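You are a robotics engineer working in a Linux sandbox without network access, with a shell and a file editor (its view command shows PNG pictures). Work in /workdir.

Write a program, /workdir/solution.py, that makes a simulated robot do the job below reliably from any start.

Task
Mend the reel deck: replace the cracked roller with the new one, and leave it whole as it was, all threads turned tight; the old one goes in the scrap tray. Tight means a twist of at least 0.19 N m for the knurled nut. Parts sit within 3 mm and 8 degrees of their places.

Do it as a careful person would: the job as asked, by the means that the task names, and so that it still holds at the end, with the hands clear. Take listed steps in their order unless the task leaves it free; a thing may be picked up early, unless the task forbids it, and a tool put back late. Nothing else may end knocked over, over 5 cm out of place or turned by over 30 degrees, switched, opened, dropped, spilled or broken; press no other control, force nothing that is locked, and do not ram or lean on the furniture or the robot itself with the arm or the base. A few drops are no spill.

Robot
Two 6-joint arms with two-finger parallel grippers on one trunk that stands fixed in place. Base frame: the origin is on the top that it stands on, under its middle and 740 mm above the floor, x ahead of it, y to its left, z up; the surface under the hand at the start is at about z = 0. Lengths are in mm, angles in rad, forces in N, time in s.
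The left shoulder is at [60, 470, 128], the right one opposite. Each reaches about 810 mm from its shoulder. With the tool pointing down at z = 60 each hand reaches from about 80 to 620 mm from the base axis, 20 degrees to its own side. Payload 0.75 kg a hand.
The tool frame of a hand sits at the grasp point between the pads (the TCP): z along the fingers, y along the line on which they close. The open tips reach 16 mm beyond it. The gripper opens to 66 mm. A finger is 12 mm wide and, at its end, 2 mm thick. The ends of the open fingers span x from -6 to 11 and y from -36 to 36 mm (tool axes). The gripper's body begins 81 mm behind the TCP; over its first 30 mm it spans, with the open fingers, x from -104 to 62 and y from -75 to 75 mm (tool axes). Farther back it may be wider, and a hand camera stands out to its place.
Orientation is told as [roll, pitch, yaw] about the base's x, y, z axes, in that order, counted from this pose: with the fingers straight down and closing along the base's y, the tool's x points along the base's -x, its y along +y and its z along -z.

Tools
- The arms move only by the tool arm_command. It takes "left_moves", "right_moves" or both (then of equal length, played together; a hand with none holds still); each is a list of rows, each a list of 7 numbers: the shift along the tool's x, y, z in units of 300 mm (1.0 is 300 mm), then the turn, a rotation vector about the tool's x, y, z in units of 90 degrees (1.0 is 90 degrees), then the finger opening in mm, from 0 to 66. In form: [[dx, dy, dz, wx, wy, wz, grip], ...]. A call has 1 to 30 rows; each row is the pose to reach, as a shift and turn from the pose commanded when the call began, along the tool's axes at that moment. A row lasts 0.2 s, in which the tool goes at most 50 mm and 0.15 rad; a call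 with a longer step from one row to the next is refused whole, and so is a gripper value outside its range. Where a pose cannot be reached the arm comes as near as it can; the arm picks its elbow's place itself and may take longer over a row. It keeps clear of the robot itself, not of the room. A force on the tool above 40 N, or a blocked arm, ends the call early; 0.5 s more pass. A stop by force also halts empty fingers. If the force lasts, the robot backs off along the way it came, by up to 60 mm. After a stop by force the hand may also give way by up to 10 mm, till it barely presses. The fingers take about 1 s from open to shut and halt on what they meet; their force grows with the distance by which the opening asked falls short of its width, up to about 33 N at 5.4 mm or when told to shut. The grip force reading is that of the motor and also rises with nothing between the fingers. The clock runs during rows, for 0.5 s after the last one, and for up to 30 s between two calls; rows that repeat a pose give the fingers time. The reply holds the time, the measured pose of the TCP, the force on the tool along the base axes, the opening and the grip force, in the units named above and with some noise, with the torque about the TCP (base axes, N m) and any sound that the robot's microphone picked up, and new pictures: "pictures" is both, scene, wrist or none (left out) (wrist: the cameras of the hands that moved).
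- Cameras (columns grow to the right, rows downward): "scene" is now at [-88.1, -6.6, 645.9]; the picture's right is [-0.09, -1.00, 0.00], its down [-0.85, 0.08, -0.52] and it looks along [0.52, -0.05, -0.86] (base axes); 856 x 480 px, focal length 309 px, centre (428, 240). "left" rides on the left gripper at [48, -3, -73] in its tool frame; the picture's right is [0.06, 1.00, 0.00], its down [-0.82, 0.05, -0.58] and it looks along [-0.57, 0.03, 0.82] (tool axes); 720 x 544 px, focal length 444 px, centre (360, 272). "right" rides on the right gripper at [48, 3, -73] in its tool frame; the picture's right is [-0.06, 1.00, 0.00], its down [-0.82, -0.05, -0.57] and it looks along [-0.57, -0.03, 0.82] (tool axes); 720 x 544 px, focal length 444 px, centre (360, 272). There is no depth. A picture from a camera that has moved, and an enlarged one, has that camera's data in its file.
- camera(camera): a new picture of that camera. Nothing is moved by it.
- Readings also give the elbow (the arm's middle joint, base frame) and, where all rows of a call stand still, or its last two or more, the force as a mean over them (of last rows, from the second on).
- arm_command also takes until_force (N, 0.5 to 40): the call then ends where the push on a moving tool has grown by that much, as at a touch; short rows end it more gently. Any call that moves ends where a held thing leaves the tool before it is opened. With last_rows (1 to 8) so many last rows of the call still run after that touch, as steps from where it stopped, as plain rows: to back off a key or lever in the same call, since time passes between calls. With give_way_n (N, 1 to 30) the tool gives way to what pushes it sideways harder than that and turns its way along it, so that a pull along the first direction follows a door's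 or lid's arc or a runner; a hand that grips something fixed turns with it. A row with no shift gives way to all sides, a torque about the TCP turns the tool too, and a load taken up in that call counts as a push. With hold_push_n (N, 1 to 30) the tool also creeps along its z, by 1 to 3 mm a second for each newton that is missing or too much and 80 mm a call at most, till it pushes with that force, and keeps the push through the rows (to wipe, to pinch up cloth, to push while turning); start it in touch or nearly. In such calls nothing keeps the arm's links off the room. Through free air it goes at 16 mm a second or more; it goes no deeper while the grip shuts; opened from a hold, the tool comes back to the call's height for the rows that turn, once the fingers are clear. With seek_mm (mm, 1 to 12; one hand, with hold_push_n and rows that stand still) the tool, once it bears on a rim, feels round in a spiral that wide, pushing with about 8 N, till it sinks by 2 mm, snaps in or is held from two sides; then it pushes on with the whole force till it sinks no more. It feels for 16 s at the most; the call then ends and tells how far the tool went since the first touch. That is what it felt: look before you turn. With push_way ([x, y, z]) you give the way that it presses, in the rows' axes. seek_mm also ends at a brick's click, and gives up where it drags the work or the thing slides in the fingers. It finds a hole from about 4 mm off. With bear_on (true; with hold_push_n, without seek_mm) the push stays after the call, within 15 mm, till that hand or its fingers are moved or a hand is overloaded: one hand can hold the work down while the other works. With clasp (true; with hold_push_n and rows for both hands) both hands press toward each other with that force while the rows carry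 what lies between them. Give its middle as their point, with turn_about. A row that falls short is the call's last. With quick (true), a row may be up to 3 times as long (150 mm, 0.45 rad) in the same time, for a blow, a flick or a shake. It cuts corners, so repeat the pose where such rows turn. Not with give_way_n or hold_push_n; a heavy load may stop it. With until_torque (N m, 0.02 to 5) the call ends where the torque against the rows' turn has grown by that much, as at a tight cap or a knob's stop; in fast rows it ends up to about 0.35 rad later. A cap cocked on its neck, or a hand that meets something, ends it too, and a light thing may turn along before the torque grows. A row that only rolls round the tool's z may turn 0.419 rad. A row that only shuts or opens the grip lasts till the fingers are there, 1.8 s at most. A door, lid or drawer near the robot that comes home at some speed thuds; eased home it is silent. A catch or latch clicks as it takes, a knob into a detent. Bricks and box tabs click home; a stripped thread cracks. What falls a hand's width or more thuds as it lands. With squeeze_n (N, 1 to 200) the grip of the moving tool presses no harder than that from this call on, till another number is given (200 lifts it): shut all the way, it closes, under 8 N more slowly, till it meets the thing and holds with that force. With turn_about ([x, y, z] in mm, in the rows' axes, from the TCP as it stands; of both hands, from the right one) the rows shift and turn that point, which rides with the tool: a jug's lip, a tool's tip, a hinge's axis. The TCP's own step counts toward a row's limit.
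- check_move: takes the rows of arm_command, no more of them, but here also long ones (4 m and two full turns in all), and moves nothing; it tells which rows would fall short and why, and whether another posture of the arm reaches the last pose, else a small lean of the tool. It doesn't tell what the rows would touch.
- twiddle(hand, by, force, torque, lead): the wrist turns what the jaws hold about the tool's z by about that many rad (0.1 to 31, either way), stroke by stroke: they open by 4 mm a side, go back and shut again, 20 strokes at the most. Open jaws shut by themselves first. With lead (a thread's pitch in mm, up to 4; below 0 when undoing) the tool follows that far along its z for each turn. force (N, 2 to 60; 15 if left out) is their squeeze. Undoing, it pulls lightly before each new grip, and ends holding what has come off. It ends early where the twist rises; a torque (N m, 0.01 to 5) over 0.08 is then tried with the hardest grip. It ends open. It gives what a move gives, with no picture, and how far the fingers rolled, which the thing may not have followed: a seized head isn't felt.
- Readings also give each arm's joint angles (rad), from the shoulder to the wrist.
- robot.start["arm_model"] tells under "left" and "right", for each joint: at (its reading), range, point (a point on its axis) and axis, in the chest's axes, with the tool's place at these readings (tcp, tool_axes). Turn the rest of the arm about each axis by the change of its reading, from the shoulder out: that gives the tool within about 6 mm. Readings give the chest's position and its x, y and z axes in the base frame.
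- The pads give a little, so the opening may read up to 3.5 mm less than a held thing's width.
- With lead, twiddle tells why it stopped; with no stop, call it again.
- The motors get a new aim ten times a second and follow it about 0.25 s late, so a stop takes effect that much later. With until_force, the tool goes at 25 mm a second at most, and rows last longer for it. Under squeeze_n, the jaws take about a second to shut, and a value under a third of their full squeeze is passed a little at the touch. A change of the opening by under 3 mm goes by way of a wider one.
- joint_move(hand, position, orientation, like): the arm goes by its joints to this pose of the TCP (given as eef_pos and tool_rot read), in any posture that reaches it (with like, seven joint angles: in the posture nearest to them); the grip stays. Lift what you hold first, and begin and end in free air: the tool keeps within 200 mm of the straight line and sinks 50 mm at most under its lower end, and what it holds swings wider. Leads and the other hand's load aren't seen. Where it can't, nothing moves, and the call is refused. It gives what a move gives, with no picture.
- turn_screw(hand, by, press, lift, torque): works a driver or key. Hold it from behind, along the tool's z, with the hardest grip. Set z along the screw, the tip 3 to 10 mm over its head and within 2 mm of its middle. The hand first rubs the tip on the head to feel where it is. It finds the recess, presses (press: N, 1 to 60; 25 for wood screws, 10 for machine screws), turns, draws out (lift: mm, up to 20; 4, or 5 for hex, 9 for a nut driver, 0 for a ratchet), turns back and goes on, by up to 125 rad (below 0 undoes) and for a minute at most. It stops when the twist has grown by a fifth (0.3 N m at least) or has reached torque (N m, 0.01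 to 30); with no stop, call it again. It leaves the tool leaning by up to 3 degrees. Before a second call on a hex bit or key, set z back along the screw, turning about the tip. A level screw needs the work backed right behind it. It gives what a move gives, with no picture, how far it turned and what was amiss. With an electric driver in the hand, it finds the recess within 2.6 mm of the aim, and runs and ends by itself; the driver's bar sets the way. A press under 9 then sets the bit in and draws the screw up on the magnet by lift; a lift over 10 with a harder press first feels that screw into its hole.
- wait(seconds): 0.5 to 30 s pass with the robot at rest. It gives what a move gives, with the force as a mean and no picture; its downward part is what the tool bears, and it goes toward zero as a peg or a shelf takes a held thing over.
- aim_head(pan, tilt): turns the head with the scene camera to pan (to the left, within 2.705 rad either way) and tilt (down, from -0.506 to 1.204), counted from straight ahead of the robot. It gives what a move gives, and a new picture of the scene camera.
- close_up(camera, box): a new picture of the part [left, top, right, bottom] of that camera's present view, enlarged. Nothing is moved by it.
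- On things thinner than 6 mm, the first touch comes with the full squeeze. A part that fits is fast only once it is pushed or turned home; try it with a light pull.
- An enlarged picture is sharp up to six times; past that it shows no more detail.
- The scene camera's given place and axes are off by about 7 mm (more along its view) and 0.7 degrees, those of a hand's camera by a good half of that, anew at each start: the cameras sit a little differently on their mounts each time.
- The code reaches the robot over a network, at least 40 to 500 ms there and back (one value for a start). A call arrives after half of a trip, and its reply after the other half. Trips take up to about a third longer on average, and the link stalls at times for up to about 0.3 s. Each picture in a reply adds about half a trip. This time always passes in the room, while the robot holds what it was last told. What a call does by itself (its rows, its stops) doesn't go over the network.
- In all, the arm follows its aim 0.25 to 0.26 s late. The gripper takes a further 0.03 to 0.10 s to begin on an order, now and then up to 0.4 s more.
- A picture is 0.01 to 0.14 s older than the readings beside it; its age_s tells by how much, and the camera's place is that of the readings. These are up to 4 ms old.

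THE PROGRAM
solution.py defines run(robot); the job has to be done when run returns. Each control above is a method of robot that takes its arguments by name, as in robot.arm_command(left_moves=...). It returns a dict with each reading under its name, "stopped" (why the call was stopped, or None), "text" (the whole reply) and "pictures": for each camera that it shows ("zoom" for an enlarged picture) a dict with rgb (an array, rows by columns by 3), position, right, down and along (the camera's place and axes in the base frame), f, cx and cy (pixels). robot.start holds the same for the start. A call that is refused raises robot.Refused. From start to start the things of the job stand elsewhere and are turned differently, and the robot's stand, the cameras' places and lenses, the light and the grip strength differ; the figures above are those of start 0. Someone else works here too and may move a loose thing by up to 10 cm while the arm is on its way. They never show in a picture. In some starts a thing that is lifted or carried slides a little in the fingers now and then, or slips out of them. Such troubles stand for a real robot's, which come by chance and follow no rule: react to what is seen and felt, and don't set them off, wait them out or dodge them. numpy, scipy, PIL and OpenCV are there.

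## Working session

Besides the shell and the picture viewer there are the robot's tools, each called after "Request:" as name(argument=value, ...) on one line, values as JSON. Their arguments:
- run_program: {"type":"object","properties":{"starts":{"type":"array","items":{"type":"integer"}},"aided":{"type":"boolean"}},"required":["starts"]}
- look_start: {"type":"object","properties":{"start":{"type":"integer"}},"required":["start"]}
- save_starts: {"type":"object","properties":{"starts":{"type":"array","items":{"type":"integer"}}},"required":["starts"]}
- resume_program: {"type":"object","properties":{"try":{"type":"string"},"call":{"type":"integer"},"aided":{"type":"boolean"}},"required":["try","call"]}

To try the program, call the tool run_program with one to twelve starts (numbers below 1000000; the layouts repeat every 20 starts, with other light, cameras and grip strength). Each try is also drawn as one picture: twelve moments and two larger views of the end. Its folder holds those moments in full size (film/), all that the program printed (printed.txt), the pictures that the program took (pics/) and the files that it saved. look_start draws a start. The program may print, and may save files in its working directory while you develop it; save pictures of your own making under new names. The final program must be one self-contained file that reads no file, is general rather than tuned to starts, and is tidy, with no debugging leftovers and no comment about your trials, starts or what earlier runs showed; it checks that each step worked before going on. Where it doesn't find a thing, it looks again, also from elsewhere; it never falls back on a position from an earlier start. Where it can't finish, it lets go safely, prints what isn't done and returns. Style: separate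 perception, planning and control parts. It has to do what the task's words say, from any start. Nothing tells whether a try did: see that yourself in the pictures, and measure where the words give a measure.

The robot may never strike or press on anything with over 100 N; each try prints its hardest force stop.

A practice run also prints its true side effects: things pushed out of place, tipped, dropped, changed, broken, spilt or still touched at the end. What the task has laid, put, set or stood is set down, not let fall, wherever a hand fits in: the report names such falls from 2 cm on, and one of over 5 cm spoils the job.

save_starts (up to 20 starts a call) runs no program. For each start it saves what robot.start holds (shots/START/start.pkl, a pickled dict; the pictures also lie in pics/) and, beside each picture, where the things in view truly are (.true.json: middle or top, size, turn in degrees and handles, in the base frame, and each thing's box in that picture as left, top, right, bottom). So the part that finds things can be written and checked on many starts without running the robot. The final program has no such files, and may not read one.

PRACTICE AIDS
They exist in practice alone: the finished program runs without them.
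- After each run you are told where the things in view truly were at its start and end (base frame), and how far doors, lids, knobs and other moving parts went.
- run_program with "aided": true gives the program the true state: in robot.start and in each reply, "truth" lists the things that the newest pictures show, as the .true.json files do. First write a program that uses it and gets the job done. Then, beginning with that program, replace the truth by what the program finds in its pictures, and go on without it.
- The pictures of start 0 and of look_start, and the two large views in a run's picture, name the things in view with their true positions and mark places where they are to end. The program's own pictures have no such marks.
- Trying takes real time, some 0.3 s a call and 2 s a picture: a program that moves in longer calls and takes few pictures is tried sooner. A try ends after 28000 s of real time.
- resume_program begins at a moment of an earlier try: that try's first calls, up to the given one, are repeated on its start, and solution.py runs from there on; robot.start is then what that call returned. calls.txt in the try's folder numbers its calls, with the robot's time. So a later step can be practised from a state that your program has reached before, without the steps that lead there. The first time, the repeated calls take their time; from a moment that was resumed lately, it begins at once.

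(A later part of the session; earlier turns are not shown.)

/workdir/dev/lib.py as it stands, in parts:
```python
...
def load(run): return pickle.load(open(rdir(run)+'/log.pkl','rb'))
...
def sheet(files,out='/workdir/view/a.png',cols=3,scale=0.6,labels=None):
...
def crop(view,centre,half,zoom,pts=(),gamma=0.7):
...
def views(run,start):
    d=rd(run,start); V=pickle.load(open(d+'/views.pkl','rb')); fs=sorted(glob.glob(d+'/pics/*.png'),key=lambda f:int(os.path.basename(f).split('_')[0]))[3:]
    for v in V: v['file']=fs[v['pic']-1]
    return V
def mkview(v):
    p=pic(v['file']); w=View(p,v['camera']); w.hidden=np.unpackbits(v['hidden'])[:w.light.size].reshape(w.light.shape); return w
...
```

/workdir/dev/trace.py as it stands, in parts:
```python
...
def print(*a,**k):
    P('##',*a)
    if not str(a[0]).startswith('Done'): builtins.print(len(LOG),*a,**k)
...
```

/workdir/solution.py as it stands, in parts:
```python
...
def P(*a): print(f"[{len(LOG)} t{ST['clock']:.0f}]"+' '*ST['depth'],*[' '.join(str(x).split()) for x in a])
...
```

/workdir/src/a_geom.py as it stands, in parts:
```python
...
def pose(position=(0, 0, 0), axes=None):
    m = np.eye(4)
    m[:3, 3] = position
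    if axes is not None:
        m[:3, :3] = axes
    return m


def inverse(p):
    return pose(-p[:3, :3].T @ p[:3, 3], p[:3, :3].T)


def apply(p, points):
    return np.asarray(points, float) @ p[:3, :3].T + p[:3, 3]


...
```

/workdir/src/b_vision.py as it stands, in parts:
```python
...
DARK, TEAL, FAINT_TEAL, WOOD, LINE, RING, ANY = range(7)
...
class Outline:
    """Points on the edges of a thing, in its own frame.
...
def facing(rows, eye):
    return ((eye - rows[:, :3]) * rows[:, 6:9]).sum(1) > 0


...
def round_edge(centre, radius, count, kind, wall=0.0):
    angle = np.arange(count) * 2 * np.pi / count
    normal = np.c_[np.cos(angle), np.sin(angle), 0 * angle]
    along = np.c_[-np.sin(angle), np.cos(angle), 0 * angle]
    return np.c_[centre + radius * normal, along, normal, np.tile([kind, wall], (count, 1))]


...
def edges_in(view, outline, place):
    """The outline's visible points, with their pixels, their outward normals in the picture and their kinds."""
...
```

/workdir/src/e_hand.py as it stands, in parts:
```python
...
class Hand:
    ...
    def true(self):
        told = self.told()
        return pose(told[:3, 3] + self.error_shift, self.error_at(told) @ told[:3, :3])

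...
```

```bash
cd /workdir && cat src/g_mend.py; cat dev/mk.sh dev/trace.py dev/lib.py; ls runs dev
```

```text
class Mender(Workplace):
    """The steps of the job. Each may be begun again after a trouble."""

    STROKE = 2.6
    TWIST = 0.245

    def __init__(self, robot):
        super().__init__(robot)
        self.undone = dict.fromkeys(SIDE, 0.0)
        self.first_heights = {}

    def tool_for(self, part, place):
        return place @ inverse(part.hold)

    def grasp_for(self, hand, part):
        return best_pose(hand, grasps(part.shape, part.place), hand.opening, self.blocks(part))

    def open_for(self, hand, part):
        if hand.opening != part.shape.waist + 14:
            hand.grip(part.shape.waist + 14)

    def pick(self, hand, part):
        """Take a part and lift it a little. Tell whether it came."""
        self.open_for(hand, part)
        if not self.hover(hand, part, 20, fallen=True):
            raise Trouble(f"the {part.name} is not where it was seen")
        for distance in (26, 26, 26):
            choice = self.grasp_for(hand, part)
            if choice is None:
                raise Trouble(f"the {hand.side} hand cannot get at the {part.name}")
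            part.place, part.hold = choice
            planned = part.place
            hand.travel(backed(self.tool_for(part, planned), distance))
            if not self.sight(hand, part, 8):
                raise Trouble(f"the {part.name} is not where it was seen")
            if gap(part.place, planned)[0] < 5:
                break
        hand.settle(self.tool_for(part, part.place), 1.0, 1.5)
        hand.grip(0, squeeze_n=200)
        if abs(hand.reading("gripper_width") - part.shape.waist) > 4:
            raise Trouble(f"the fingers missed the {part.name}")
        hand.load, start = part, hand.true()
        if not hand.pull():
            hand.move(start, step=3, free=False)
            self.let_go(hand)
            return False
        hand.move(raised(start, 28), step=4, free=False)
        self.look(hand)
        return True

    def let_go(self, hand):
        part, hand.load = hand.load, None
        self.open_for(hand, part)
        hand.renew_aim()
        hand.glide(backed(hand.true(), 40), step=8)

    def take(self, hand, part):
        """Get a part into a hand, upright in its fingers, wherever and however it lies."""
        for _ in range(8):
            holder = self.holder(part)
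            if holder is hand and tilt_of(pose(axes=TOOL_DOWN) @ part.hold) < 0.25:
                return
            if holder:
                self.put_aside(holder, part, also=hand)
                continue
            if part.lost:
                self.search(part)
            picker = next((h for h in (hand, self.hands[other(hand.side)]) if self.grasp_for(h, part)), None)
            if picker is None:
                raise Trouble(f"neither hand can get at the {part.name}")
            if not self.pick(self.use(picker.side), part):
                raise Trouble(f"the {part.name} does not come away")
        raise Trouble(f"the {part.name} could not be brought into the {hand.side} hand")

    def set_down(self, hand, part, place):
        hand.travel(self.tool_for(part, raised(place, 16)))
        self.look(hand)
        hand.settle(self.tool_for(part, raised(place, 8)), 2, 1.5)
        hand.move(self.tool_for(part, raised(place, -2.5)), step=3, free=False)
        part.place = place
        self.let_go(hand)
        self.sight(hand, part, 10, fallen=True)

    def put_aside(self, hand, part, also=None):
        """Set a held part on a free spot of the bench, which a second hand may have to reach too."""
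        also = also or hand
        near = (150, 0) if also is not hand else (130, -SIDE[hand.side] * (240 if part.shape is NUT else 120))
        blocks = self.blocks(part)
        for spot in free_spots(*bare_bench(self.overview()), part.shape, near, self.deck[:3, :3])[:150]:
            if spot[0, 3] > 70 and also.reaches(pointing_down(spot[:3, 3] + (0, 0, 100))):
                choice = best_pose(hand, rests(part.shape, part.hold, spot), part.shape.waist + 14, blocks, margin=20)
                if choice:
                    return self.set_down(hand, part, choice[0])
        raise Trouble(f"there is no free spot for the {part.name}")

    def insert(self, hand, part, seat, entry):
        """Lower a held part over its pins, which it meets `entry` mm above its seat."""
        self.find_bearings(hand)
        hand.travel(self.tool_for(part, raised(seat, entry + 40)))
        self.look(hand)
        for attempt in range(4):
            over_pins = raised(seat, entry + 4)
            hand.settle(self.tool_for(part, raised(over_pins, 8)), 1.0, 2.0)
            for _ in range(3):
                self.look(hand)
                if np.linalg.norm((part.place - over_pins)[:2, 3]) < 0.6 and part.place[2, 3] < over_pins[2, 3] + 2:
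                    break
                hand.settle(self.tool_for(part, over_pins), 0.4, 1.2)
            hand.move(self.tool_for(part, raised(seat, entry - 6.5)), step=2, free=False)
            self.look(hand)
            if part.place[2, 3] < seat[2, 3] + entry - 3 and tilt_of(part.place) < 0.06:
                hand.move(self.tool_for(part, raised(seat, -3)), step=2, free=False)
                part.place = seat
                self.let_go(hand)
                return self.sight(hand, part, 6)
        raise Trouble(f"the {part.name} does not go over its pins")

    def on_stud(self, side):
        return self.sits_at(self.nuts[side], STUDS[side] + (0, 0, THREAD / 2), 2.5, THREAD)

    def over_nut(self, hand, wrist, above=0.0):
        """Set the wrist, and centre the open fingers on the stud at the nut's height."""
        hand.renew_aim()
        hand.roll(wrist - hand.wrist())
        yaw = yaw_of(inverse(self.deck) @ hand.true())
        hand.settle(self.on_deck(STUDS[hand.side] + (0, 0, self.undone[hand.side] + above), yaw) @ inverse(hold_for(NUT)))

    def nut_height(self, hand):
        """See how much higher the nut between the open fingers stands than it did at first."""
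        nut = self.nuts[hand.side]
        self.over_nut(hand, hand.wrist_for(self.on_deck(STUDS[hand.side], viewing_yaw(hand.side))), 8.0)
        if not self.sight(hand, nut, 6) or not self.on_stud(hand.side):
            raise Trouble(f"the {nut.name} is not on its stud")
        return nut.place[2, 3] - self.first_heights.setdefault(hand.side, nut.place[2, 3])

    def stroke(self, hand, way, **options):
        """Turn the nut by one swing of the wrist, down (1) or up (-1). Tell whether it went freely."""
        nut = self.nuts[hand.side]
        self.over_nut(hand, -way * self.STROKE, -1.0)
        hand.grip(0, squeeze_n=22)
        if abs(hand.reading("gripper_width") - NUT.waist) > 4:
            raise Trouble(f"the fingers missed the {nut.name}")
        start = hand.wrist()
        stopped = hand.roll(way * self.STROKE - start, **options)["stopped"]
        self.undone[hand.side] = np.clip(self.undone[hand.side] - (hand.wrist() - start) * PITCH / (2 * np.pi), 0, THREAD)
        nut.place = self.on_deck(STUDS[hand.side] + (0, 0, self.undone[hand.side]))
        self.open_for(hand, nut)
        return not stopped

    def approach_nut(self, hand):
        self.open_for(hand, self.nuts[hand.side])
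        self.find_bearings(hand)
        hand.travel(self.on_deck(STUDS[hand.side] + (0, 0, 35), viewing_yaw(hand.side)) @ inverse(hold_for(NUT)))
        self.look(hand)
        return self.nut_height(hand)

    def remove_nut(self, side):
        hand, nut = self.use(side), self.nuts[side]
        for _ in range(5):
            if not self.on_stud(side):
                return self.clear_away(hand, nut)
            self.undone[side] = np.clip(self.approach_nut(hand), 0, THREAD - PITCH)
            while self.undone[side] < THREAD:
                self.stroke(hand, -1)
            self.nut_height(hand)
            self.pick(hand, nut)
        raise Trouble(f"the {nut.name} does not come off")

    def clear_away(self, hand, part):
        """See that a part stands on the bench."""
        for _ in range(3):
            if not part.lost and not self.holder(part) and part.place[2, 3] < 15 and tilt_of(part.place) < 0.1:
                return
            self.take(hand, part)
            self.put_aside(hand, part)
        raise Trouble(f"the {part.name} does not stay on the bench")

    def remove_cover(self):
        self.clear_away(self.hands[self.nearer_side(self.deck)], self.cover)

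    def scrap_roller(self):
        for _ in range(3):
            hand = self.hands[self.nearer_side(self.tray)]
            self.take(hand, self.old)
            for _ in range(3):
                tray = self.tray
                hand.travel(pointing_down(tray[:3, 3] + (0, 0, TRAVEL_HEIGHT), viewing_yaw(hand.side)))
                if not self.find_tray(self.overview()) and not any(map(self.find_tray, self.overviews())):
                    raise Trouble("the scrap tray was not found")
                if gap(tray, self.tray)[0] < 15:
                    break
            self.set_down(hand, self.old, upright(self.tray[:3, 3] + (0, 0, TRAY_FLOOR), viewing_yaw(hand.side)))
            if self.is_scrapped():
                return
        raise Trouble("the cracked roller does not stay in the tray")

    def is_scrapped(self):
        return not self.old.lost and over(self.tray, TRAY_SIZE, self.old.place[:3, 3], -15) and self.old.place[2, 3] < 25

    def fit_part(self, side, part, seat, entry):
        for _ in range(3):
            hand = self.hands[side]
            self.take(hand, part)
            yaw = viewing_yaw(side) if part.shape.is_round else 0.0
            self.insert(self.use(side), part, self.on_deck(seat, yaw), entry - seat[2])
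            if self.sits_at(part, seat, height=3.0):
                return
        raise Trouble(f"the {part.name} does not sit in its place")

    def fit_roller(self):
        self.fit_part("right", self.new, PIN, PIN_TOP)

    def fit_cover(self):
        self.fit_part(self.nearer_side(self.deck), self.cover, COVER_SEAT, STUD_TOP - 10)

    def fit_nut(self, side):
        hand, nut = self.use(side), self.nuts[side]
        if not self.on_stud(side):
            self.fit_part(side, nut, STUDS[side] + (0, 0, THREAD), STUD_TOP)
        self.undone[side] = np.clip(self.approach_nut(hand), 0, THREAD)
        for _ in range(6):
            free = all(self.stroke(hand, 1, until_torque=0.1) for _ in range(3 if self.undone[side] > 4 else 6))
            height = self.nut_height(hand)
            self.undone[side] = np.clip(height, 0, THREAD)
            if not free and height < 1.0:
                return self.tighten(hand)
        raise Trouble(f"the {nut.name} does not run down")

    def tighten(self, hand):
        """Turn on with the hardest grip, until the nut resists the twist from the start of a fresh grip."""
        nut, free = self.nuts[hand.side], []
        for attempt in range(6):
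            self.over_nut(hand, 0.0, -1.0)
            free += [hand.twist(0.06) for _ in range(4)][1:]
            hand.grip(0, squeeze_n=200)
            twists = [hand.twist(0.06) for _ in range(5)]
            while len(twists) < 12 and np.mean(twists[-4:]) - np.mean(free) < self.TWIST:
                twists.append(hand.twist(0.06))
            self.open_for(hand, nut)
            if attempt and np.mean(twists[1:5]) - np.mean(free) > self.TWIST - 0.01 * attempt:
                return hand.glide(raised(hand.true(), 40), step=8)
        raise Trouble(f"the {nut.name} does not get tight")

    def withdraw(self):
        """After a trouble: open empty fingers and lift both hands clear."""
        for hand in self.hands.values():
            if not hand.load and hand.opening < 30:
                hand.grip(44)
            if hand.true()[2, 3] < TRAVEL_HEIGHT - 10:
                hand.renew_aim()
                hand.move(raised(hand.true(), TRAVEL_HEIGHT - hand.true()[2, 3]), step=8, free=False)

    def persist(self, step, *arguments, tries=5):
        for left in reversed(range(tries)):
            try:
                if self.deck_moved:
                    self.survey()
                    self.deck_moved = False
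                return step(*arguments)
            except Trouble as trouble:
                if not left:
                    raise
                print(f"{trouble}; trying again")
                self.deck_moved = self.deck_moved or isinstance(trouble, DeckMoved)
                with contextlib.suppress(Trouble):
                    self.withdraw()

    def begin(self):
        for hand in self.hands.values():
            self.calibrate(hand)
        self.aim_head()
        self.survey()
        for part, seat in ((self.cover, COVER_SEAT), (self.old, PIN), *[(self.nuts[s], STUDS[s]) for s in SIDE]):
            part.place, part.lost = self.on_deck(seat), False
        self.gauge_cover()

    def finish(self):
        for hand in self.hands.values():
            self.rest(hand)

    def steps(self):
        return [("find the things", self.begin),
                ("take off the left nut", self.remove_nut, "left"),
                ("take off the right nut", self.remove_nut, "right"),
                ("take off the cover", self.remove_cover),
                ("put the cracked roller in the scrap tray", self.scrap_roller),
                ("fit the new roller", self.fit_roller),
                ("fit the cover", self.fit_cover),
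                ("fit and tighten the right nut", self.fit_nut, "right"),
                ("fit and tighten the left nut", self.fit_nut, "left"),
                ("bring the hands clear", self.finish)]


def run(robot):
    mender = Mender(robot)
    steps = mender.steps()
    for done, (name, *step) in enumerate(steps):
        try:
            mender.persist(*step)
        except Trouble as trouble:
            print(f"Stopped: {trouble}. Not done: {', '.join(name for name, *_ in steps[done:])}.")
            return
        print(f"Done: {name}.")
#!/bin/bash
# mk.sh            -> traced build;  mk.sh final -> clean build;  mk.sh eN -> traced + dev/eN.py
cd /workdir
if [ "$1" = final ]; then cat src/[a-z]_*.py > solution.py
else cat src/[a-z]_*.py dev/trace.py ${1:+dev/$1.py} > solution.py; fi
python3 -c "import solution" && python3 -m pyflakes solution.py 2>/dev/null; wc -l solution.py

# ---- development tracing
import pickle, functools, traceback, time
np.set_printoptions(linewidth=220,suppress=True,precision=2)
LOG=[]; VIEWS=[]; ST={'truth':[],'pics':0,'depth':0,'clock':0}
KNOWN=('clock','left_','right_','chest','head pan','left joints','right joints')
import builtins
def P(*a):
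    with open('trace.txt','a') as f: builtins.print(f"[{len(LOG)} t{ST['clock']:.0f}]"+' '*ST['depth'],*[' '.join(str(x).split()) for x in a],file=f)
def print(*a,**k):
    P('##',*a)
    if not str(a[0]).startswith('Done'): builtins.print(len(LOG),*a,**k)
_call=Link.call
def _logged(self,name,**kw):
    r=_call(self,name,**kw)
    LOG.append((len(LOG)+1,name,kw,{k:v for k,v in r.items() if k!='pictures'}))
    if r.get('pictures'): ST['pics']+=1
    if 'truth' in r: ST['truth']=r['truth']
    if 'clock' in r: ST['clock']=r['clock']
    for l in r['text'].split('\n'):
        if l and l!='taken' and not l.startswith(KNOWN) and 'f, cx and cy' not in l: P('>>',name,l[:200])
    return r
Link.call=_logged
NAMES={'left nut':'knurled nut','right nut':'knurled nut','cover':'head cover'}
def tr(w,part):
    if not ST['truth']: return ''
    dk=[t for t in ST['truth'] if t['name']=='portable reel deck']
    if dk: ST['deck']=np.array([*dk[0]['centre'][:2],0])
    c=apply(inverse(w.deck),apply(part.place,(0,0,part.shape.size[2]/2)))
    T=[t for t in ST['truth'] if t['name']==NAMES.get(part.name,part.name)]
    if not T or 'deck' not in ST: return 'T none'
    t=min(T,key=lambda t:np.linalg.norm(t['centre']-ST['deck']-c))
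    return f"| T {t['centre']} err {(c-(t['centre']-ST['deck'])).round(1)} yaw {t['yaw']} tilt {t['tilt']}"
def desc(w,part):
    return f"{part.name} at {apply(inverse(w.deck),part.place[:3,3])} tilt {np.degrees(tilt_of(part.place)):.1f} {tr(w,part)}"
def wrapm(cls,name,before=None,after=None):
    f=getattr(cls,name)
    @functools.wraps(f)
    def g(self,*a,**k):
        if before: P(name,before(self,*a,**k))
        ST['depth']+=1
        try: r=f(self,*a,**k)
        finally: ST['depth']-=1
        if after:
            m=after(r,self,*a,**k)
            if m: P(name,'->',m)
        return r
    setattr(cls,name,g)
def wrapf(name):
    f=globals()[name]
    def g(view,*a,**k):
        t=time.process_time(); r=f(view,*a,**k); ST[name]=f"{r.found}/{r.shown}"+(f" ({time.process_time()-t:.1f}s)" if time.process_time()-t>1.5 else '')
        VIEWS.append(dict(call=len(LOG),pic=ST['pics'],fn=name,camera=view.camera.copy(),hidden=np.packbits(view.hidden),args=[x if isinstance(x,(np.ndarray,float,int)) else ([n for n in ('NUT','COVER','NEW_ROLLER','OLD_ROLLER','DECK','CLOSED_DECK') if globals()[n] is x] or [None])[0] for x in a],place=r.place,found=r.found,shown=r.shown))
        return r
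    globals()[name]=g
for n in ('fit_deck','fit_held','fit_resting','fit_fallen','fit_cover'): wrapf(n)
_look=Workplace.look
def look(self,hand):
    old=hand.true(); ST['fit_deck']=ST['fit_held']=None
    try: return _look(self,hand)
    finally:
        m=f"pic{ST['pics']} tcp {apply(inverse(self.deck),hand.true()[:3,3])} Fz {hand.reading('ft_force')[2]}"
        if ST['fit_deck']: m+=f" deck {ST['fit_deck']} d{hand.true()[:3,3]-old[:3,3]} {np.degrees(gap(old,hand.true())[1]):.2f}deg"
        if hand.load: p=hand.load; m+=f" held {ST['fit_held']} {p.hold[:3,3]} {np.degrees(p.hold[:2,2]).round(1)} w{hand.reading('gripper_width')} {desc(self,p)}"
        P('look',m)
Workplace.look=look
nm=lambda s,*a,**k:' '.join(getattr(x,'name',getattr(x,'side',x if isinstance(x,str) else '')) for x in a)
for n in ('pick','take','put_aside','insert','search','let_go','tighten'): wrapm(Mender,n,nm)
wrapm(Workplace,'sight',None,lambda r,s,h,p,*a,**k:f"{r} {ST.get('fit_resting')} {ST.pop('fit_fallen','')} {desc(s,p)}")
wrapm(Workplace,'find_deck',None,lambda r,s,v:f"{r} {ST.get('fit_deck')} {s.deck is not None and (s.deck[:3,3],np.degrees(yaw_of(s.deck)))}")
wrapm(Workplace,'find_tray',None,lambda r,s,v:f"{r} {s.tray is not None and s.tray[:3,3]}")
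wrapm(Workplace,'candidates',None,lambda r,s,p,v:str([g[:3,3].round() for g in r]))
wrapm(Mender,'set_down',lambda s,h,p,place:f"{p.name} {place[:3,3]} yaw {yaw_of(place):.2f}")
def nutyaw(s,h): return [(t['centre'],t['yaw']) for t in ST['truth'] if t['name']=='knurled nut' and 'deck' in ST and np.linalg.norm(t['centre']-ST['deck']-STUDS[h.side])<30]
wrapm(Mender,'stroke',None,lambda r,s,h,way,**k:f"{r} wrist {h.wrist():.2f} Mz {LOG[-2][3][h.side+'_moment'][2]} w {LOG[-2][3][h.side+'_gripper_width']} tcp {apply(inverse(s.deck),h.true()[:3,3])-STUDS[h.side]} {nutyaw(s,h)}")
wrapm(Hand,'twist',None,lambda r,h,a:f"{r} w {h.reading('gripper_width')} wrist {np.degrees(h.wrist()):.1f} {[t['yaw'] for t in ST['truth'] if t['name']=='knurled nut']}")
def _wc(r,s,g):
    c=Part('cover',COVER); c.place=r; d=inverse(s.deck)@r
    return f"deck {ST['fit_deck']} cover {ST['fit_cover']} range {s.cover_range:.4f} d {(r-g)[:3,3]} rot {np.degrees(to_rotvec(d[:3,:3]))} {desc(s,c)}"
wrapm(Workplace,'watch_cover',None,_wc)
wrapm(Hand,'pull',None,lambda r,h:f"{r} Fz {h.reading('ft_force')[2]}")
_run=run
def run(robot):
    ST['truth']=robot.start.get('truth',[])
    try: _run(robot)
    except Exception: traceback.print_exc(file=__import__('sys').stdout)
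    finally:
        pickle.dump(LOG,open('log.pkl','wb')); pickle.dump(VIEWS,open('views.pkl','wb'))
_persist=Mender.persist
def snapshot(m):
    return dict(call=len(LOG),deck=m.deck,tray=m.tray,scene_error=m.scene_error,cover_range=m.cover_range,undone=m.undone,first=m.first_heights,
      parts=[(p.place,p.hold,p.lost) for p in m.parts],
      hands={s:{k:(v if k!='load' else (m.parts.index(v) if v else None)) for k,v in h.__dict__.items() if k!='link'} for s,h in m.hands.items()})
SNAPS=[]
def persist(self,step,*a,**k):
    _persist(self,step,*a,**k)
    SNAPS.append(copy.deepcopy(snapshot(self))); pickle.dump(SNAPS,open('snaps.pkl','wb')); P('snapshot',len(SNAPS))
Mender.persist=persist
import sys,glob,json,os,pickle
from PIL import Image, ImageDraw
for f in sorted(glob.glob('/workdir/src/[a-z]_*.py')): exec(compile(open(f).read(),f,'exec'))
np.set_printoptions(linewidth=200,suppress=True,precision=2)
def rdir(run): return glob.glob(f'/workdir/runs/{run:03d}_*')[0]
def load(run): return pickle.load(open(rdir(run)+'/log.pkl','rb'))
def pic(f):
    j=json.load(open(f[:-4]+'.json')); p={k:(np.array(v) if isinstance(v,list) else v) for k,v in j.items()}
    p['rgb']=np.array(Image.open(f).convert('RGB')); return p
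def sheet(files,out='/workdir/view/a.png',cols=3,scale=0.6,labels=None):
    ims=[Image.open(f).convert('RGB') if isinstance(f,str) else Image.fromarray(f) for f in files]
    w=int(max(i.width for i in ims)*scale); h=int(max(i.height for i in ims)*scale)
    W=Image.new('RGB',(w*cols,h*((len(ims)+cols-1)//cols))); d=ImageDraw.Draw(W)
    for k,im in enumerate(ims):
        W.paste(im.resize((int(im.width*scale),int(im.height*scale)),Image.LANCZOS),((k%cols)*w,(k//cols)*h))
        lab=labels[k] if labels else (os.path.basename(files[k]) if isinstance(files[k],str) else '')
        d.text(((k%cols)*w+3,(k//cols)*h+3),str(lab),fill=(255,255,0))
    W.save(out)
def crop(view,centre,half,zoom,pts=(),gamma=0.7):
    u,v=np.round(view.project(np.array(centre,float))).astype(int)
    im=cv2.copyMakeBorder(view.rgb,half,half,half,half,cv2.BORDER_CONSTANT)
    u=int(np.clip(u,0,view.rgb.shape[1])); v=int(np.clip(v,0,view.rgb.shape[0]))
    im=cv2.resize(im[v:v+2*half,u:u+2*half],None,fx=zoom,fy=zoom,interpolation=cv2.INTER_CUBIC)
    im=(255*(im/255.)**gamma).astype(np.uint8)
    cols=[(0,255,0),(255,0,255),(0,255,255),(255,255,0),(255,0,0),(80,80,255)]
    for k,P in enumerate(pts):
        for q in view.project(np.array(P,float).reshape(-1,3)):
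            q=(q-(u-half,v-half)+0.5)*zoom-0.5
            cv2.circle(im,(int(round(q[0])),int(round(q[1]))),1,cols[k%6],-1)
    return im
def circ(c,r,n=24):
    a=np.arange(n)*2*np.pi/n; return np.array(c)+r*np.c_[np.cos(a),np.sin(a),0*a]
def rd(run,start): return f'/workdir/runs/{run:03d}_start{start}'
def views(run,start):
    d=rd(run,start); V=pickle.load(open(d+'/views.pkl','rb')); fs=sorted(glob.glob(d+'/pics/*.png'),key=lambda f:int(os.path.basename(f).split('_')[0]))[3:]
    for v in V: v['file']=fs[v['pic']-1]
    return V
def mkview(v):
    p=pic(v['file']); w=View(p,v['camera']); w.hidden=np.unpackbits(v['hidden'])[:w.light.size].reshape(w.light.shape); return w
def overlay(w,items,gamma=0.7,zoom=1):
    im=(255*(w.rgb/255.)**gamma).astype(np.uint8)
    im=cv2.resize(im,None,fx=zoom,fy=zoom,interpolation=cv2.INTER_CUBIC)
    for w,outline,place in items:
        pts,px,n,ok,shown=find_edges(w,outline,place,3); uv=w.project(pts)
        for q,r,o,s,nn in zip(uv,px,ok,shown,n):
            if s: cv2.circle(im,tuple(np.round((q+.5)*zoom-.5).astype(int)),2,(0,255,0) if o and abs((q-r)@nn)<1.2 else (255,0,255),-1)
    return im
dev:
base.py
dbg.py
e1.py
e2.py
e3.py
e4.py
e5.py
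e6.py
edge.py
f1.py
f2.py
fing.pkl
fing2.pkl
g1.py
g2.py
g3.py
g4.py
g5.py
g6.py
g7.py
j1.py
j2.py
kin.py
lib.py
m0.py
m1.py
mk.sh
t1.py
t2.py
trace.py
util.py
x.py

runs:
002_start0
003_start0
004_start0
005_start0
006_start0
007_start0
008_start0
009_start0
010_start0
011_start0
011_start1
011_start2
012_start1
013_start1
013_start10
013_start11
013_start12
013_start2
013_start3
013_start4
013_start5
013_start6
013_start7
013_start8
013_start9
```

```bash
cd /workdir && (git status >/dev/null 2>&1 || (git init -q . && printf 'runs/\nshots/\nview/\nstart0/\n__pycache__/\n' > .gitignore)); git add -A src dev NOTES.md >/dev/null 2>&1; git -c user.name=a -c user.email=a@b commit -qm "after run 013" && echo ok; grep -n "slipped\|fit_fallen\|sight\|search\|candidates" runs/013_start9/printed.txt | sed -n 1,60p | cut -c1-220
```

```text
9:[21 t32] sight -> True 63/78 left nut at [-42.09 75.21 93.91] tilt 0.1 | T [328.0, 45.0, 104.0] err [-0.1 0.2 1.4] yaw -90.0 tilt 0
19:[80 t154] sight -> True 69/78 left nut at [-42.03 74.93 99.84] tilt 0.1 | T [328.0, 45.0, 110.0] err [-0. -0.1 1.3] yaw 119.0 tilt 0
22:[82 t156]  sight -> True 75/78 left nut at [-41.91 75.24 100.83] tilt 1.5 | T [328.0, 45.0, 110.0] err [-0.2 0.2 2.3] yaw 119.0 tilt 0
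24:[84 t159]  sight -> True 73/78 left nut at [-41.93 75.17 100.72] tilt 1.8 | T [328.0, 45.0, 110.0] err [-0.3 0.2 2.2] yaw 119.0 tilt 0
33:[99 t184]   sight -> True 74/78 left nut at [-246.06 264.05 1.37] tilt 0.9 | T [122.0, 233.0, 12.0] err [1.8 1.1 0.9] yaw 118.0 tilt 0
39:[113 t206] sight -> True 65/78 right nut at [-41.85 -75.19 93.05] tilt 0.4 | T [328.0, -105.0, 104.0] err [ 0.2 -0.1 0.5] yaw -90.0 tilt 0
49:[168 t318] sight -> True 63/78 right nut at [-41.54 -75.04 98.9 ] tilt 0.5 | T [328.0, -105.0, 110.0] err [0.4 0.1 0.4] yaw 121.0 tilt 0
52:[170 t321]  sight -> True 71/78 right nut at [-41.4 -75.28 98.83] tilt 0.9 | T [328.0, -105.0, 110.0] err [ 0.5 -0.1 0.3] yaw 121.0 tilt 0
54:[172 t323]  sight -> True 71/77 right nut at [-41.4 -75.22 98.65] tilt 0.9 | T [328.0, -105.0, 110.0] err [ 0.6 -0. 0.1] yaw 121.0 tilt 0
62:the right nut slipped out of the fingers; trying again
64:[182 t339]  search right nut
65:[186 t344]   candidates -> [array([ 249., -189., 5.])]
67:[189 t351]   sight -> True 66/79 79/122 right nut at [-112.87 -170.05 -9.12] tilt 1.1 | T [257.0, -201.0, 12.0] err [-0.1 0.9 -9.6] yaw -83.0 tilt 180
70:[192 t354]   sight -> True 64/78 right nut at [-112.91 -169.67 -9.34] tilt 1.0 | T [257.0, -201.0, 12.0] err [-0.1 1.2 -9.8] yaw -83.0 tilt 180
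72:[196 t365]   sight -> True 59/77 right nut at [-113.43 -171.11 -8.22] tilt 0.5 | T [257.0, -201.0, 12.0] err [-0.5 -0.1 -8.7] yaw -83.0 tilt 180
80:[211 t392]   sight -> True 63/77 right nut at [-246.73 -214.84 -9.26] tilt 0.8 | T [124.0, -245.0, 12.0] err [-0.9 0.1 -9.8] yaw 50.0 tilt 180
86:[219 t405]   sight -> True 72/82 (3.8s) cover at [-41.96 0.72 79.78] tilt 0.3 | T [328.0, -30.0, 94.0] err [ 0. 0.8 -0.7] yaw -90.0 tilt 0
88:[221 t411]   sight -> True 63/76 cover at [-42.04 0.18 80.04] tilt 0.2 | T [328.0, -30.0, 94.0] err [ 0. 0.2 -0.5] yaw -90.0 tilt 0
97:[237 t435]   sight -> True 71/77 cover at [-230.07 -67.09 0.69] tilt 0.4 | T [139.0, -96.0, 14.0] err [ 0.9 -1. 0.2] yaw -88.0 tilt 0
103:[242 t444]   sight -> True 77/103 76/103 cracked roller at [-41.76 -25.08 65.51] tilt 0.3 | T [328.0, -55.0, 75.0] err [ 0.2 -0.1 -0.5] yaw -90.0 tilt 0
105:[246 t451]   sight -> True 75/102 cracked roller at [-41.77 -25.61 66.07] tilt 0.4 | T [328.0, -55.0, 75.0] err [ 0.2 -0.6 0.1] yaw -90.0 tilt 0
113:[263 t479]    sight -> True 70/103 70/103 (2.0s) cracked roller at [-225.39 72.14 0.62] tilt 1.0 | T [143.0, 43.0, 9.0] err [ 1.5 -1. 0.6] yaw -11.0 tilt 0
116:[270 t497]   sight -> True 72/104 72/103 (2.1s) cracked roller at [-224.45 74.7 0.28] tilt 0.3 | T [143.0, 43.0, 9.0] err [2.5 1.7 0.3] yaw -11.0 tilt 0
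118:[272 t502]   sight -> True 70/104 cracked roller at [-224.47 74.7 0.25] tilt 0.6 | T [143.0, 43.0, 9.0] err [2.5 1.8 0.2] yaw -11.0 tilt 0
126:[289 t533]  sight -> True 83/104 cracked roller at [ -9.24 344.08 4.9 ] tilt 0.8 | T [363.0, 316.0, 13.0] err [-2.4 -1.9 0.9] yaw 0.0 tilt 0
130:[289 t533]  search new roller
131:[295 t540]   candidates -> [array([ 337., -364., 5.]), array([457., -25., 63.])]
133:[298 t548]   sight -> True 86/103 37/90 (2.2s) new roller at [ -34.15 -335.25 10.32] tilt 1.2 | T [336.0, -370.0, 20.0] err [-0.3 4.7 -0.7] yaw 135.0 tilt 0
136:[300 t550]   sight -> True 87/103 new roller at [ -34.26 -335.02 10.51] tilt 1.2 | T [336.0, -370.0, 20.0] err [-0.4 4.9 -0.5] yaw 135.0 tilt 0
138:[302 t553]   sight -> True 83/102 new roller at [ -34.06 -335.79 10.57] tilt 1.5 | T [336.0, -370.0, 20.0] err [-0.3 4.1 -0.4] yaw 135.0 tilt 0
149:[337 t607]  sight -> True 81/103 new roller at [-41.57 -24.46 65.16] tilt 1.0 | T [328.0, -55.0, 75.0] err [ 0.3 0.5 -0.8] yaw 139.0 tilt 0
155:[343 t616]   sight -> True 76/82 (6.3s) cover at [-230.65 -65.93 0.32] tilt 0.4 | T [139.0, -96.0, 14.0] err [ 0.3 0.1 -0.2] yaw -88.0 tilt 0
157:[345 t625]   sight -> True 68/76 cover at [-230.1 -66.49 0.57] tilt 0.3 | T [139.0, -96.0, 14.0] err [ 0.8 -0.5 0.1] yaw -88.0 tilt 0
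171:[373 t664]  sight -> True 63/74 cover at [-42.11 -0.04 80.31] tilt 0.4 | T [328.0, -31.0, 94.0] err [-0.1 1. -0.2] yaw -90.0 tilt 0
177:[377 t672]   sight -> True 63/77 right nut at [-246.99 -214.37 -9.1 ] tilt 0.7 | T [124.0, -245.0, 12.0] err [-1.1 0.6 -9.6] yaw 50.0 tilt 180
179:[379 t675]   sight -> True 65/77 right nut at [-246.13 -214.61 -8.81] tilt 0.7 | T [124.0, -245.0, 12.0] err [-0.3 0.4 -9.3] yaw 50.0 tilt 180
190:[416 t728]  sight -> True 62/77 right nut at [-41.36 -74.31 85.37] tilt 1.1 | T [328.0, -105.0, 105.0] err [ 0.5 0.6 -8.1] yaw 46.0 tilt 180bash: git: command not found
bash: git: command not found
```

```bash
cd /workdir && for s in 3 5 8 9; do echo == $s; grep -n -B6 -A3 "slipped" runs/013_start$s/printed.txt | cut -c1-240 | head -40; done
```

```text
== 3
55-[169 t282]  pull -> True Fz -7.6
56-[171 t284]  look pic20 tcp [-39.66 -74.27 151.87] Fz -6.6 deck 108/112 d[-0.18 0.14 -0.2 ] 0.12deg held 49/52 [ 0.82 -0.07 25.68] [ 0.2 -0.2] w24.8 right nut at [-40.11 -74.93 126.2 ] tilt 0.5 | T [329.0, -55.0, 138.0] err [ 0.8 0.1 -0.3
57-[171 t284] take right right nut
58-[171 t284] put_aside right right nut
59-[172 t284]  set_down right nut [ 124. -240. 0.] yaw 0.59
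60-[173 t287]   >> arm_command stopped in row 10 (right hand): the held thing left the tool; the commanded pose is now the measured one
61:the right nut slipped out of the fingers; trying again
62-[174 t290] take right right nut
63-[174 t290]  search right nut
64-[179 t295]   candidates -> [array([151., -43., 5.])]
== 5
20-[78 t147] pick left left nut
21-[80 t149]   look pic8 tcp [-40.96 74.7 181.71] Fz -6.5 deck 155/162 d[0.77 0.13 0.69] 0.13deg
22-[80 t149]  sight -> True 73/78 left nut at [-41.51 75.39 100.72] tilt 1.7 | T [278.0, 95.0, 110.0] err [0.2 0.3 2.2] yaw 118.0 tilt 0
23-[82 t152]   look pic9 tcp [-42.62 75.83 152.35] Fz 3.7 deck 144/153 d[-0.47 -0.18 -0.45] 0.12deg
24-[82 t152]  sight -> True 74/78 left nut at [-41.62 75.43 101.22] tilt 2.1 | T [278.0, 95.0, 110.0] err [-0. 0.4 2.7] yaw 118.0 tilt 0
25-[85 t157]  pull -> True Fz -8.2
26:the left nut slipped out of the fingers; trying again
27-[87 t161] take left left nut
28-[87 t161]  search left nut
29-[91 t166]   candidates -> [array([291., 115., 63.])]
== 8
20-[82 t142] pick left left nut
21-[84 t144]   look pic8 tcp [-42.19 75.16 180.01] Fz -8.3 deck 146/156 d[-0.16 -0.79 0.09] 0.32deg
22-[84 t144]  sight -> True 69/77 left nut at [-41.95 75.84 101.41] tilt 1.4 | T [278.0, -5.0, 110.0] err [-0.2 0.8 2.9] yaw 122.0 tilt 0
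23-[86 t146]   look pic9 tcp [-43.14 75.65 155.14] Fz 3.4 deck 139/149 d[0.13 0.56 0.03] 0.22deg
24-[86 t146]  sight -> True 69/78 left nut at [-41.84 75.84 101.41] tilt 2.1 | T [278.0, -5.0, 110.0] err [-0.2 0.8 2.9] yaw 122.0 tilt 0
25-[89 t151]  pull -> True Fz -6.5
26:the left nut slipped out of the fingers; trying again
27-[91 t155] take left left nut
28-[91 t155]  search left nut
29-[95 t160]   candidates -> [array([302., 14., 63.])]
== 9
56-[179 t333]  look pic20 tcp [-42.34 -76.11 150.41] Fz -6.6 deck 100/104 d[-0.06 -0.32 0.26] 0.14deg held 45/54 [-0.4 -0.25 25.13] [ 0.4 -0. ] w24.8 right nut at [-41.93 -76.68 125.28] tilt 1.1 | T [328.0, -106.0, 137.0] err [ 0. -0.5 -0.2
57-[179 t333] take right right nut
58-[179 t333] put_aside right right nut
59-[180 t333]  set_down right nut [ 128. -240. 0.] yaw 0.59
60-[181 t337]   >> arm_command heard: thud
61-[181 t337]   >> arm_command stopped in row 11 (right hand): the held thing left the tool; the commanded pose is now the measured one
62:the right nut slipped out of the fingers; trying again
63-[182 t339] take right right nut
64-[182 t339]  search right nut
65-[186 t344]   candidates -> [array([ 249., -189., 5.])]
```

```bash
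cd /workdir && mkdir -p backup && cp -r src backup/src_013 && cat > /tmp/a.py <<'E'
exec(open('/workdir/dev/lib.py').read())
V=views(13,9)
ims=[];labs=[]
for v in V:
    if v['fn'] in('fit_resting','fit_held') and v['args'][0]=='NUT' and v['call'] in (84,99,179,192,196,211,379,416):
        w=mkview(v); print(v['call'],v['fn'],v['found'],v['shown'],v['place'][:3,3], w.camera[:3,3]-v['place'][:3,3])
        ims.append(crop(w,apply(v['place'],(0,0,13)),70,3.4)); labs.append(f"{v['call']} {v['fn']}")
sheet(ims,cols=4,scale=1,labels=labs)
E
python3 /tmp/a.py; python3 - <<'E'
import pickle,glob,numpy as np
for s in range(1,13):
    L=pickle.load(open(f'/workdir/runs/013_start{s}/log.pkl','rb'))
    last={}
    for n,name,kw,r in L:
        for t in r.get('truth',[]):
            if t['name'] in('knurled nut','head cover'): continue
            c=np.array(t.get('centre',t.get('top',[0,0,0])))
            if t['name'] in last and np.linalg.norm(c[:2]-last[t['name']][:2])>8 and not (t['name'].endswith('roller') and c[2]>22): print(s,n,t['name'],last[t['name']],c)
            last[t['name']]=c
    print(s,list(last))
E
```

```text
84 fit_resting 73 78 [331.74  50.56 100.72] [-45.54  24.76 120.38]
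99 fit_resting 74 78 [127.73 239.57   1.37] [-46.2   26.43 140.28]
179 fit_held 45 54 [-0.4  -0.25 25.13] [ 45.96   8.33 -97.44]
192 fit_resting 64 78 [ 260.61 -194.23   -9.34] [-37.51 -29.11 153.87]
196 fit_resting 59 77 [ 260.09 -195.67   -8.22] [ 14.08  46.   125.15]
211 fit_resting 63 77 [ 126.77 -239.32   -9.26] [-38.   -17.74 147.03]
379 fit_resting 65 77 [ 127.37 -239.08   -8.81] [-45.72 -19.61 124.28]
416 fit_resting 62 77 [332.23 -98.91  85.37] [-43.3  -22.25 150.12]
1 ['new roller', 'scrap tray inside', 'portable reel deck', 'spares board', 'scrap tray', 'reel deck leaflet', 'film viewer cord', 'cracked roller']
2 ['new roller', 'scrap tray inside', 'portable reel deck', 'spares board', 'scrap tray', 'reel deck leaflet', 'film viewer cord', 'cracked roller']
3 ['new roller', 'scrap tray inside', 'portable reel deck', 'spares board', 'scrap tray', 'reel deck leaflet', 'film viewer cord', 'cracked roller']
4 ['new roller', 'scrap tray inside', 'portable reel deck', 'spares board', 'scrap tray', 'reel deck leaflet', 'film viewer cord', 'cracked roller']
5 ['new roller', 'scrap tray inside', 'portable reel deck', 'scrap tray', 'spares board', 'reel deck leaflet']
6 ['new roller', 'scrap tray inside', 'portable reel deck', 'reel deck leaflet', 'spares board', 'scrap tray', 'film viewer plug', 'film viewer take-up reel', 'film viewer cord', 'cracked roller']
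7 ['new roller', 'scrap tray inside', 'portable reel deck', 'scrap tray', 'spares board', 'reel deck leaflet', 'film viewer plug', 'film viewer cord', 'cracked roller']
8 ['new roller', 'scrap tray inside', 'portable reel deck', 'scrap tray', 'spares board', 'reel deck leaflet']
9 ['new roller', 'scrap tray inside', 'portable reel deck', 'reel deck leaflet', 'spares board', 'scrap tray', 'cracked roller']
10 ['new roller', 'scrap tray inside', 'portable reel deck', 'spares board', 'reel deck leaflet', 'scrap tray', 'film viewer cord', 'cracked roller']
11 1 patch lead [550. 708.   3.] [655. 707.   3.]
11 2 patch lead [655. 707.   3.] [550. 708.   3.]
11 2 patch lead [550. 708.   3.] [655. 707.   3.]
11 3 patch lead [655. 707.   3.] [550. 708.   3.]
11 3 patch lead [550. 708.   3.] [655. 707.   3.]
11 4 patch lead [655. 707.   3.] [550. 708.   3.]
11 4 patch lead [550. 708.   3.] [655. 707.   3.]
11 5 patch lead [655. 707.   3.] [550. 708.   3.]
11 5 patch lead [550. 708.   3.] [655. 707.   3.]
11 6 patch lead [655. 707.   3.] [550. 708.   3.]
11 6 patch lead [550. 708.   3.] [655. 707.   3.]
11 ['new roller', 'scrap tray inside', 'portable reel deck', 'spares board', 'scrap tray', 'reel deck leaflet', 'patch lead', 'return box leaflet', 'red tape gun', 'cracked roller']
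12 ['new roller', 'scrap tray inside', 'portable reel deck', 'scrap tray', 'reel deck leaflet', 'spares board', 'film viewer cord', 'cracked roller']
```

View /workdir/view/a.png

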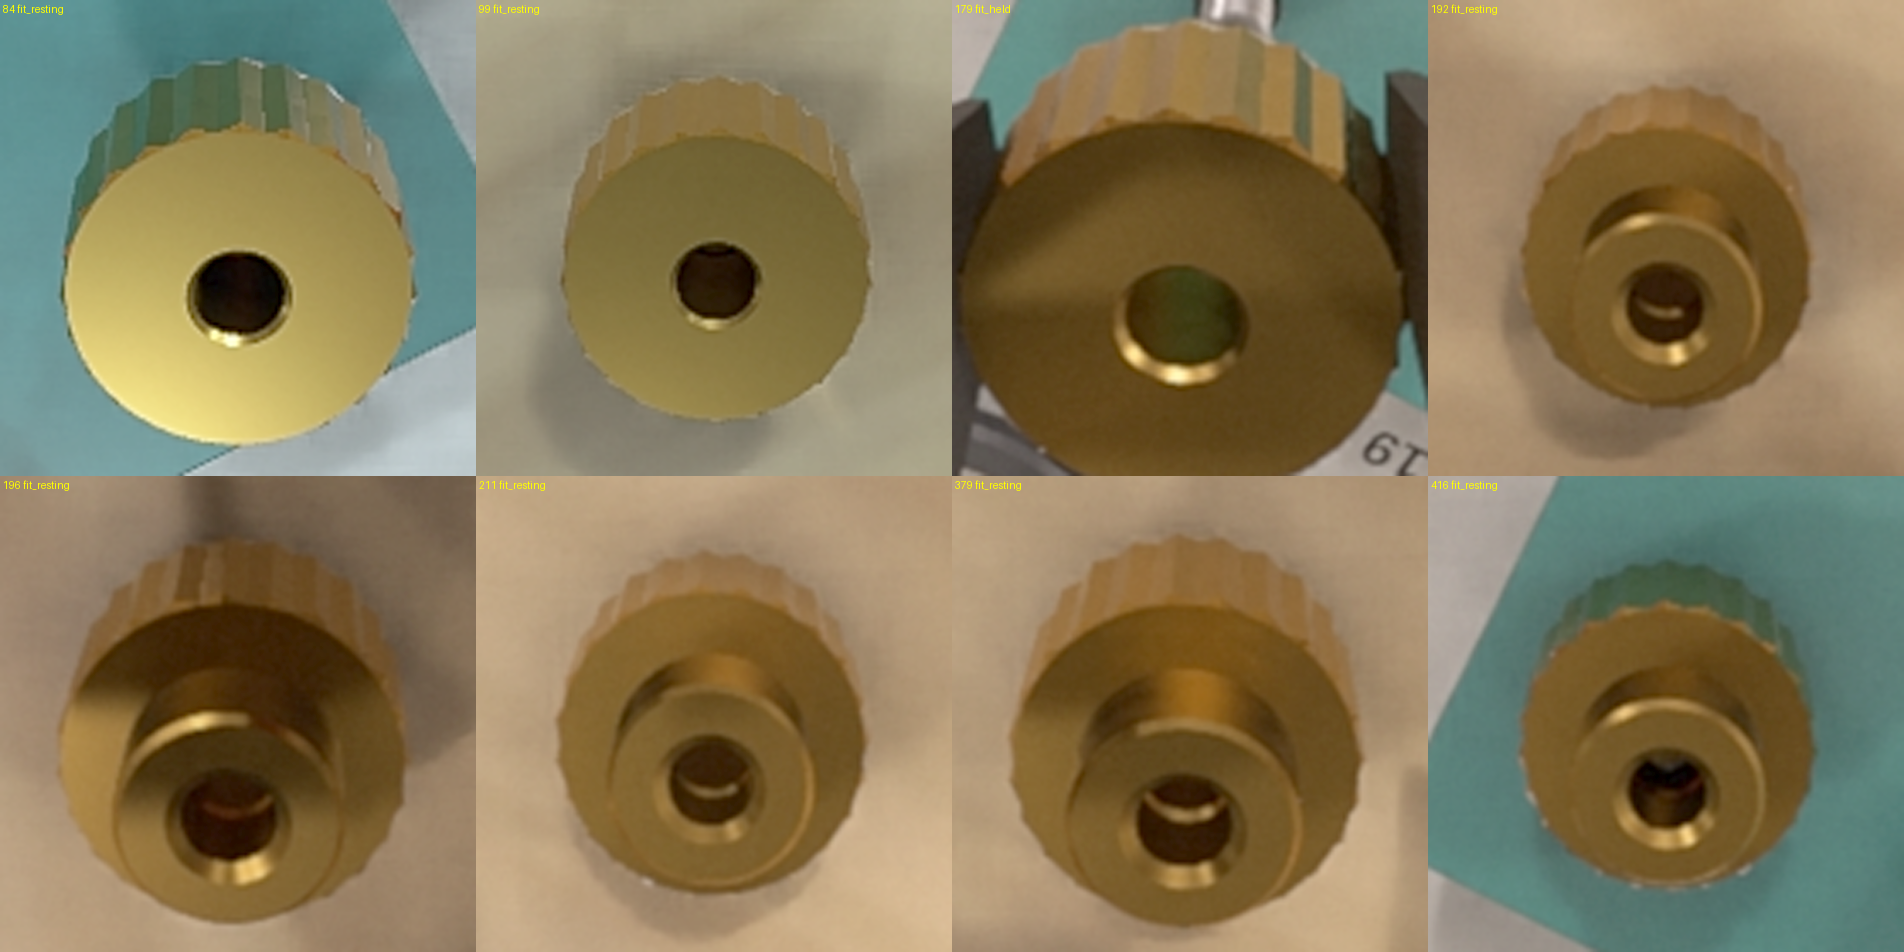

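```bash
cd /workdir && cat > /tmp/a.py <<'E'
exec(open('/workdir/dev/lib.py').read())
V=views(13,9)+views(13,3)
def resp(w,place,r,z,sel):
    e=Outline(round_edge((0,0,z),r,48,ANY))
    eye=apply(inverse(place),w.camera[:3,3])
    f=facing(e.rows,eye)
    if sel=='near': e=Outline(e.rows[((eye-e.rows[:,:3])*e.rows[:,6:9]).sum(1)>15])
    pts,uv,n,_=edges_in(w,e,place)
    s=0
    for c in (w.shade,w.green,w.warm):
        a=[cv2.remap(c,*(uv+k*n).astype(np.float32).T[:,None],cv2.INTER_LINEAR)[0] for k in(-.7,.7)]
        s=s+(a[0]-a[1])**2
    return np.minimum(np.sqrt(s),.15).mean()
ims=[]
for v in V:
    if v['fn']=='fit_resting' and v['args'][0]=='NUT' and v['found']>50 and v['place'][2,3]<-5 and v['call'] in (192,196,211,379,377,185,187,183):
        w=mkview(v); P=v['place']@pose((0,0,23))  # frame in head's upper face (upside-down nut)
        print(v['call'],'face z',P[2,3].round(1))
        for name,rs,zs,sel in (('face',np.arange(11.8,13.3,.1),[0],'all'),('lower',np.arange(12.,13.3,.1),np.arange(-18,-10,.25),'near'),('collar',np.arange(6.5,8.5,.1),np.arange(5,12,.25),'all'),('cfoot',np.arange(6.5,8.5,.1),[0],'near'),('bore',np.arange(2.4,3.4,.1),np.arange(5,12,.25),'all'),('cham',np.arange(3.6,4.8,.1),np.arange(5,12,.25),'all')):
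            b=max((resp(w,P,r,z,sel),r,z) for r in rs for z in zs); print('   ',name,np.round(b,2))
for v in views(13,9):
    if v['fn']=='fit_resting' and v['args'][0]=='NUT' and v['call'] in (84,99,113,172):
        w=mkview(v); P=v['place']@pose((0,0,23))
        print(v['call'],'up face z',P[2,3].round(1))
        for name,rs,zs,sel in (('face',np.arange(11.8,13.3,.1),[0],'all'),('lower',np.arange(12.,13.3,.1),np.arange(-18,-10,.25),'near'),('bore',np.arange(2.4,3.3,.1),np.arange(-2,2,.25),'all'),('cham',np.arange(3.4,4.8,.1),np.arange(-2,2,.25),'all')):
            b=max((resp(w,P,r,z,sel),r,z) for r in rs for z in zs); print('   ',name,np.round(b,2))
E
python3 /tmp/a.py; python3 - <<'E'
import json,glob
f=glob.glob('/workdir/shots/0/pics/*scene.true.json')[0]
d=json.load(open(f))
for t in (d if isinstance(d,list) else d['things']):
    if 'nut' in t['name'] or 'roller' in t['name'] or 'cover' in t['name']: print(t)
E
```

```text
192 face z 13.7
    face [ 0.15 12.7   0.  ]
    lower [  0.15  13.2  -10.25]
    collar [ 0.12  8.2  10.25]
    cfoot [0.12 7.8  0.  ]
    bore [0.15 3.3  8.5 ]
    cham [0.15 3.6  6.75]
196 face z 14.8
    face [ 0.15 12.7   0.  ]
    lower [  0.15  12.5  -14.75]
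    collar [0.14 8.2  8.5 ]
    cfoot [0.11 8.   0.  ]
    bore [0.15 3.3  7.  ]
    cham [0.14 3.6  7.75]
211 face z 13.7
    face [ 0.15 12.7   0.  ]
    lower [  0.15  12.   -17.25]
    collar [0.12 8.1  9.75]
    cfoot [0.12 7.9  0.  ]
    bore [0.15 3.3  7.75]
    cham [0.15 3.6  7.  ]
377 face z 13.9
    face [ 0.15 12.6   0.  ]
    lower [  0.15  12.5  -15.  ]
    collar [ 0.13  8.2  10.  ]
    cfoot [0.12 7.9  0.  ]
    bore [0.15 3.2  8.  ]
    cham [0.15 3.6  7.  ]
379 face z 14.2
    face [ 0.15 12.8   0.  ]
    lower [  0.15  13.3  -11.5 ]
    collar [0.14 8.2  9.  ]
    cfoot [0.13 7.9  0.  ]
    bore [0.15 3.3  7.5 ]
    cham [0.15 3.6  7.25]
185 face z 12.9
    face [ 0.15 12.6   0.  ]
    lower [  0.15  13.2  -11.  ]
    collar [ 0.12  8.3  10.5 ]
    cfoot [0.13 7.9  0.  ]
    bore [0.15 3.3  9.25]
    cham [0.15 3.8  7.25]
84 up face z 123.7
    face [ 0.15 12.7   0.  ]
    lower [  0.15  13.3  -10.5 ]
    bore [0.15 3.2  0.5 ]
    cham [ 0.15  3.6  -0.25]
99 up face z 24.4
    face [ 0.14 12.6   0.  ]
    lower [  0.15  12.3  -15.25]
    bore [0.15 3.2  0.25]
    cham [ 0.15  3.7  -0.5 ]
113 up face z 116.0
    face [ 0.15 12.8   0.  ]
    lower [  0.15  12.7  -13.25]
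    bore [ 0.15  3.2  -0.25]
    cham [ 0.15  3.6  -0.5 ]
172 up face z 121.6
    face [ 0.15 13.    0.  ]
    lower [  0.15  13.2  -11.25]
    bore [0.15 3.2  0.  ]
    cham [ 0.15  3.6  -0.25]
{'name': 'new roller', 'centre': [395.0, -323.0, 20.0], 'size': [30.0, 30.0, 18.0], 'yaw': -61.0, 'tilt': 0, 'foot_top_z': [11.0, 29.0], 'box': [529, 191, 543, 205]}
{'name': 'head cover', 'centre': [328.0, -30.0, 94.0], 'size': [184.0, 56.0, 27.0], 'yaw': -90.0, 'tilt': 0, 'foot_top_z': [80.0, 107.0], 'box': [383, 198, 467, 227]}
{'name': 'knurled nut', 'centre': [328.0, 45.0, 104.0], 'size': [26.0, 26.0, 23.0], 'yaw': -90.0, 'tilt': 0, 'foot_top_z': [93.0, 116.0], 'box': [384, 203, 397, 216]}
{'name': 'knurled nut', 'centre': [328.0, -105.0, 104.0], 'size': [26.0, 26.0, 23.0], 'yaw': -90.0, 'tilt': 0, 'foot_top_z': [93.0, 116.0], 'box': [453, 197, 465, 211]}
```

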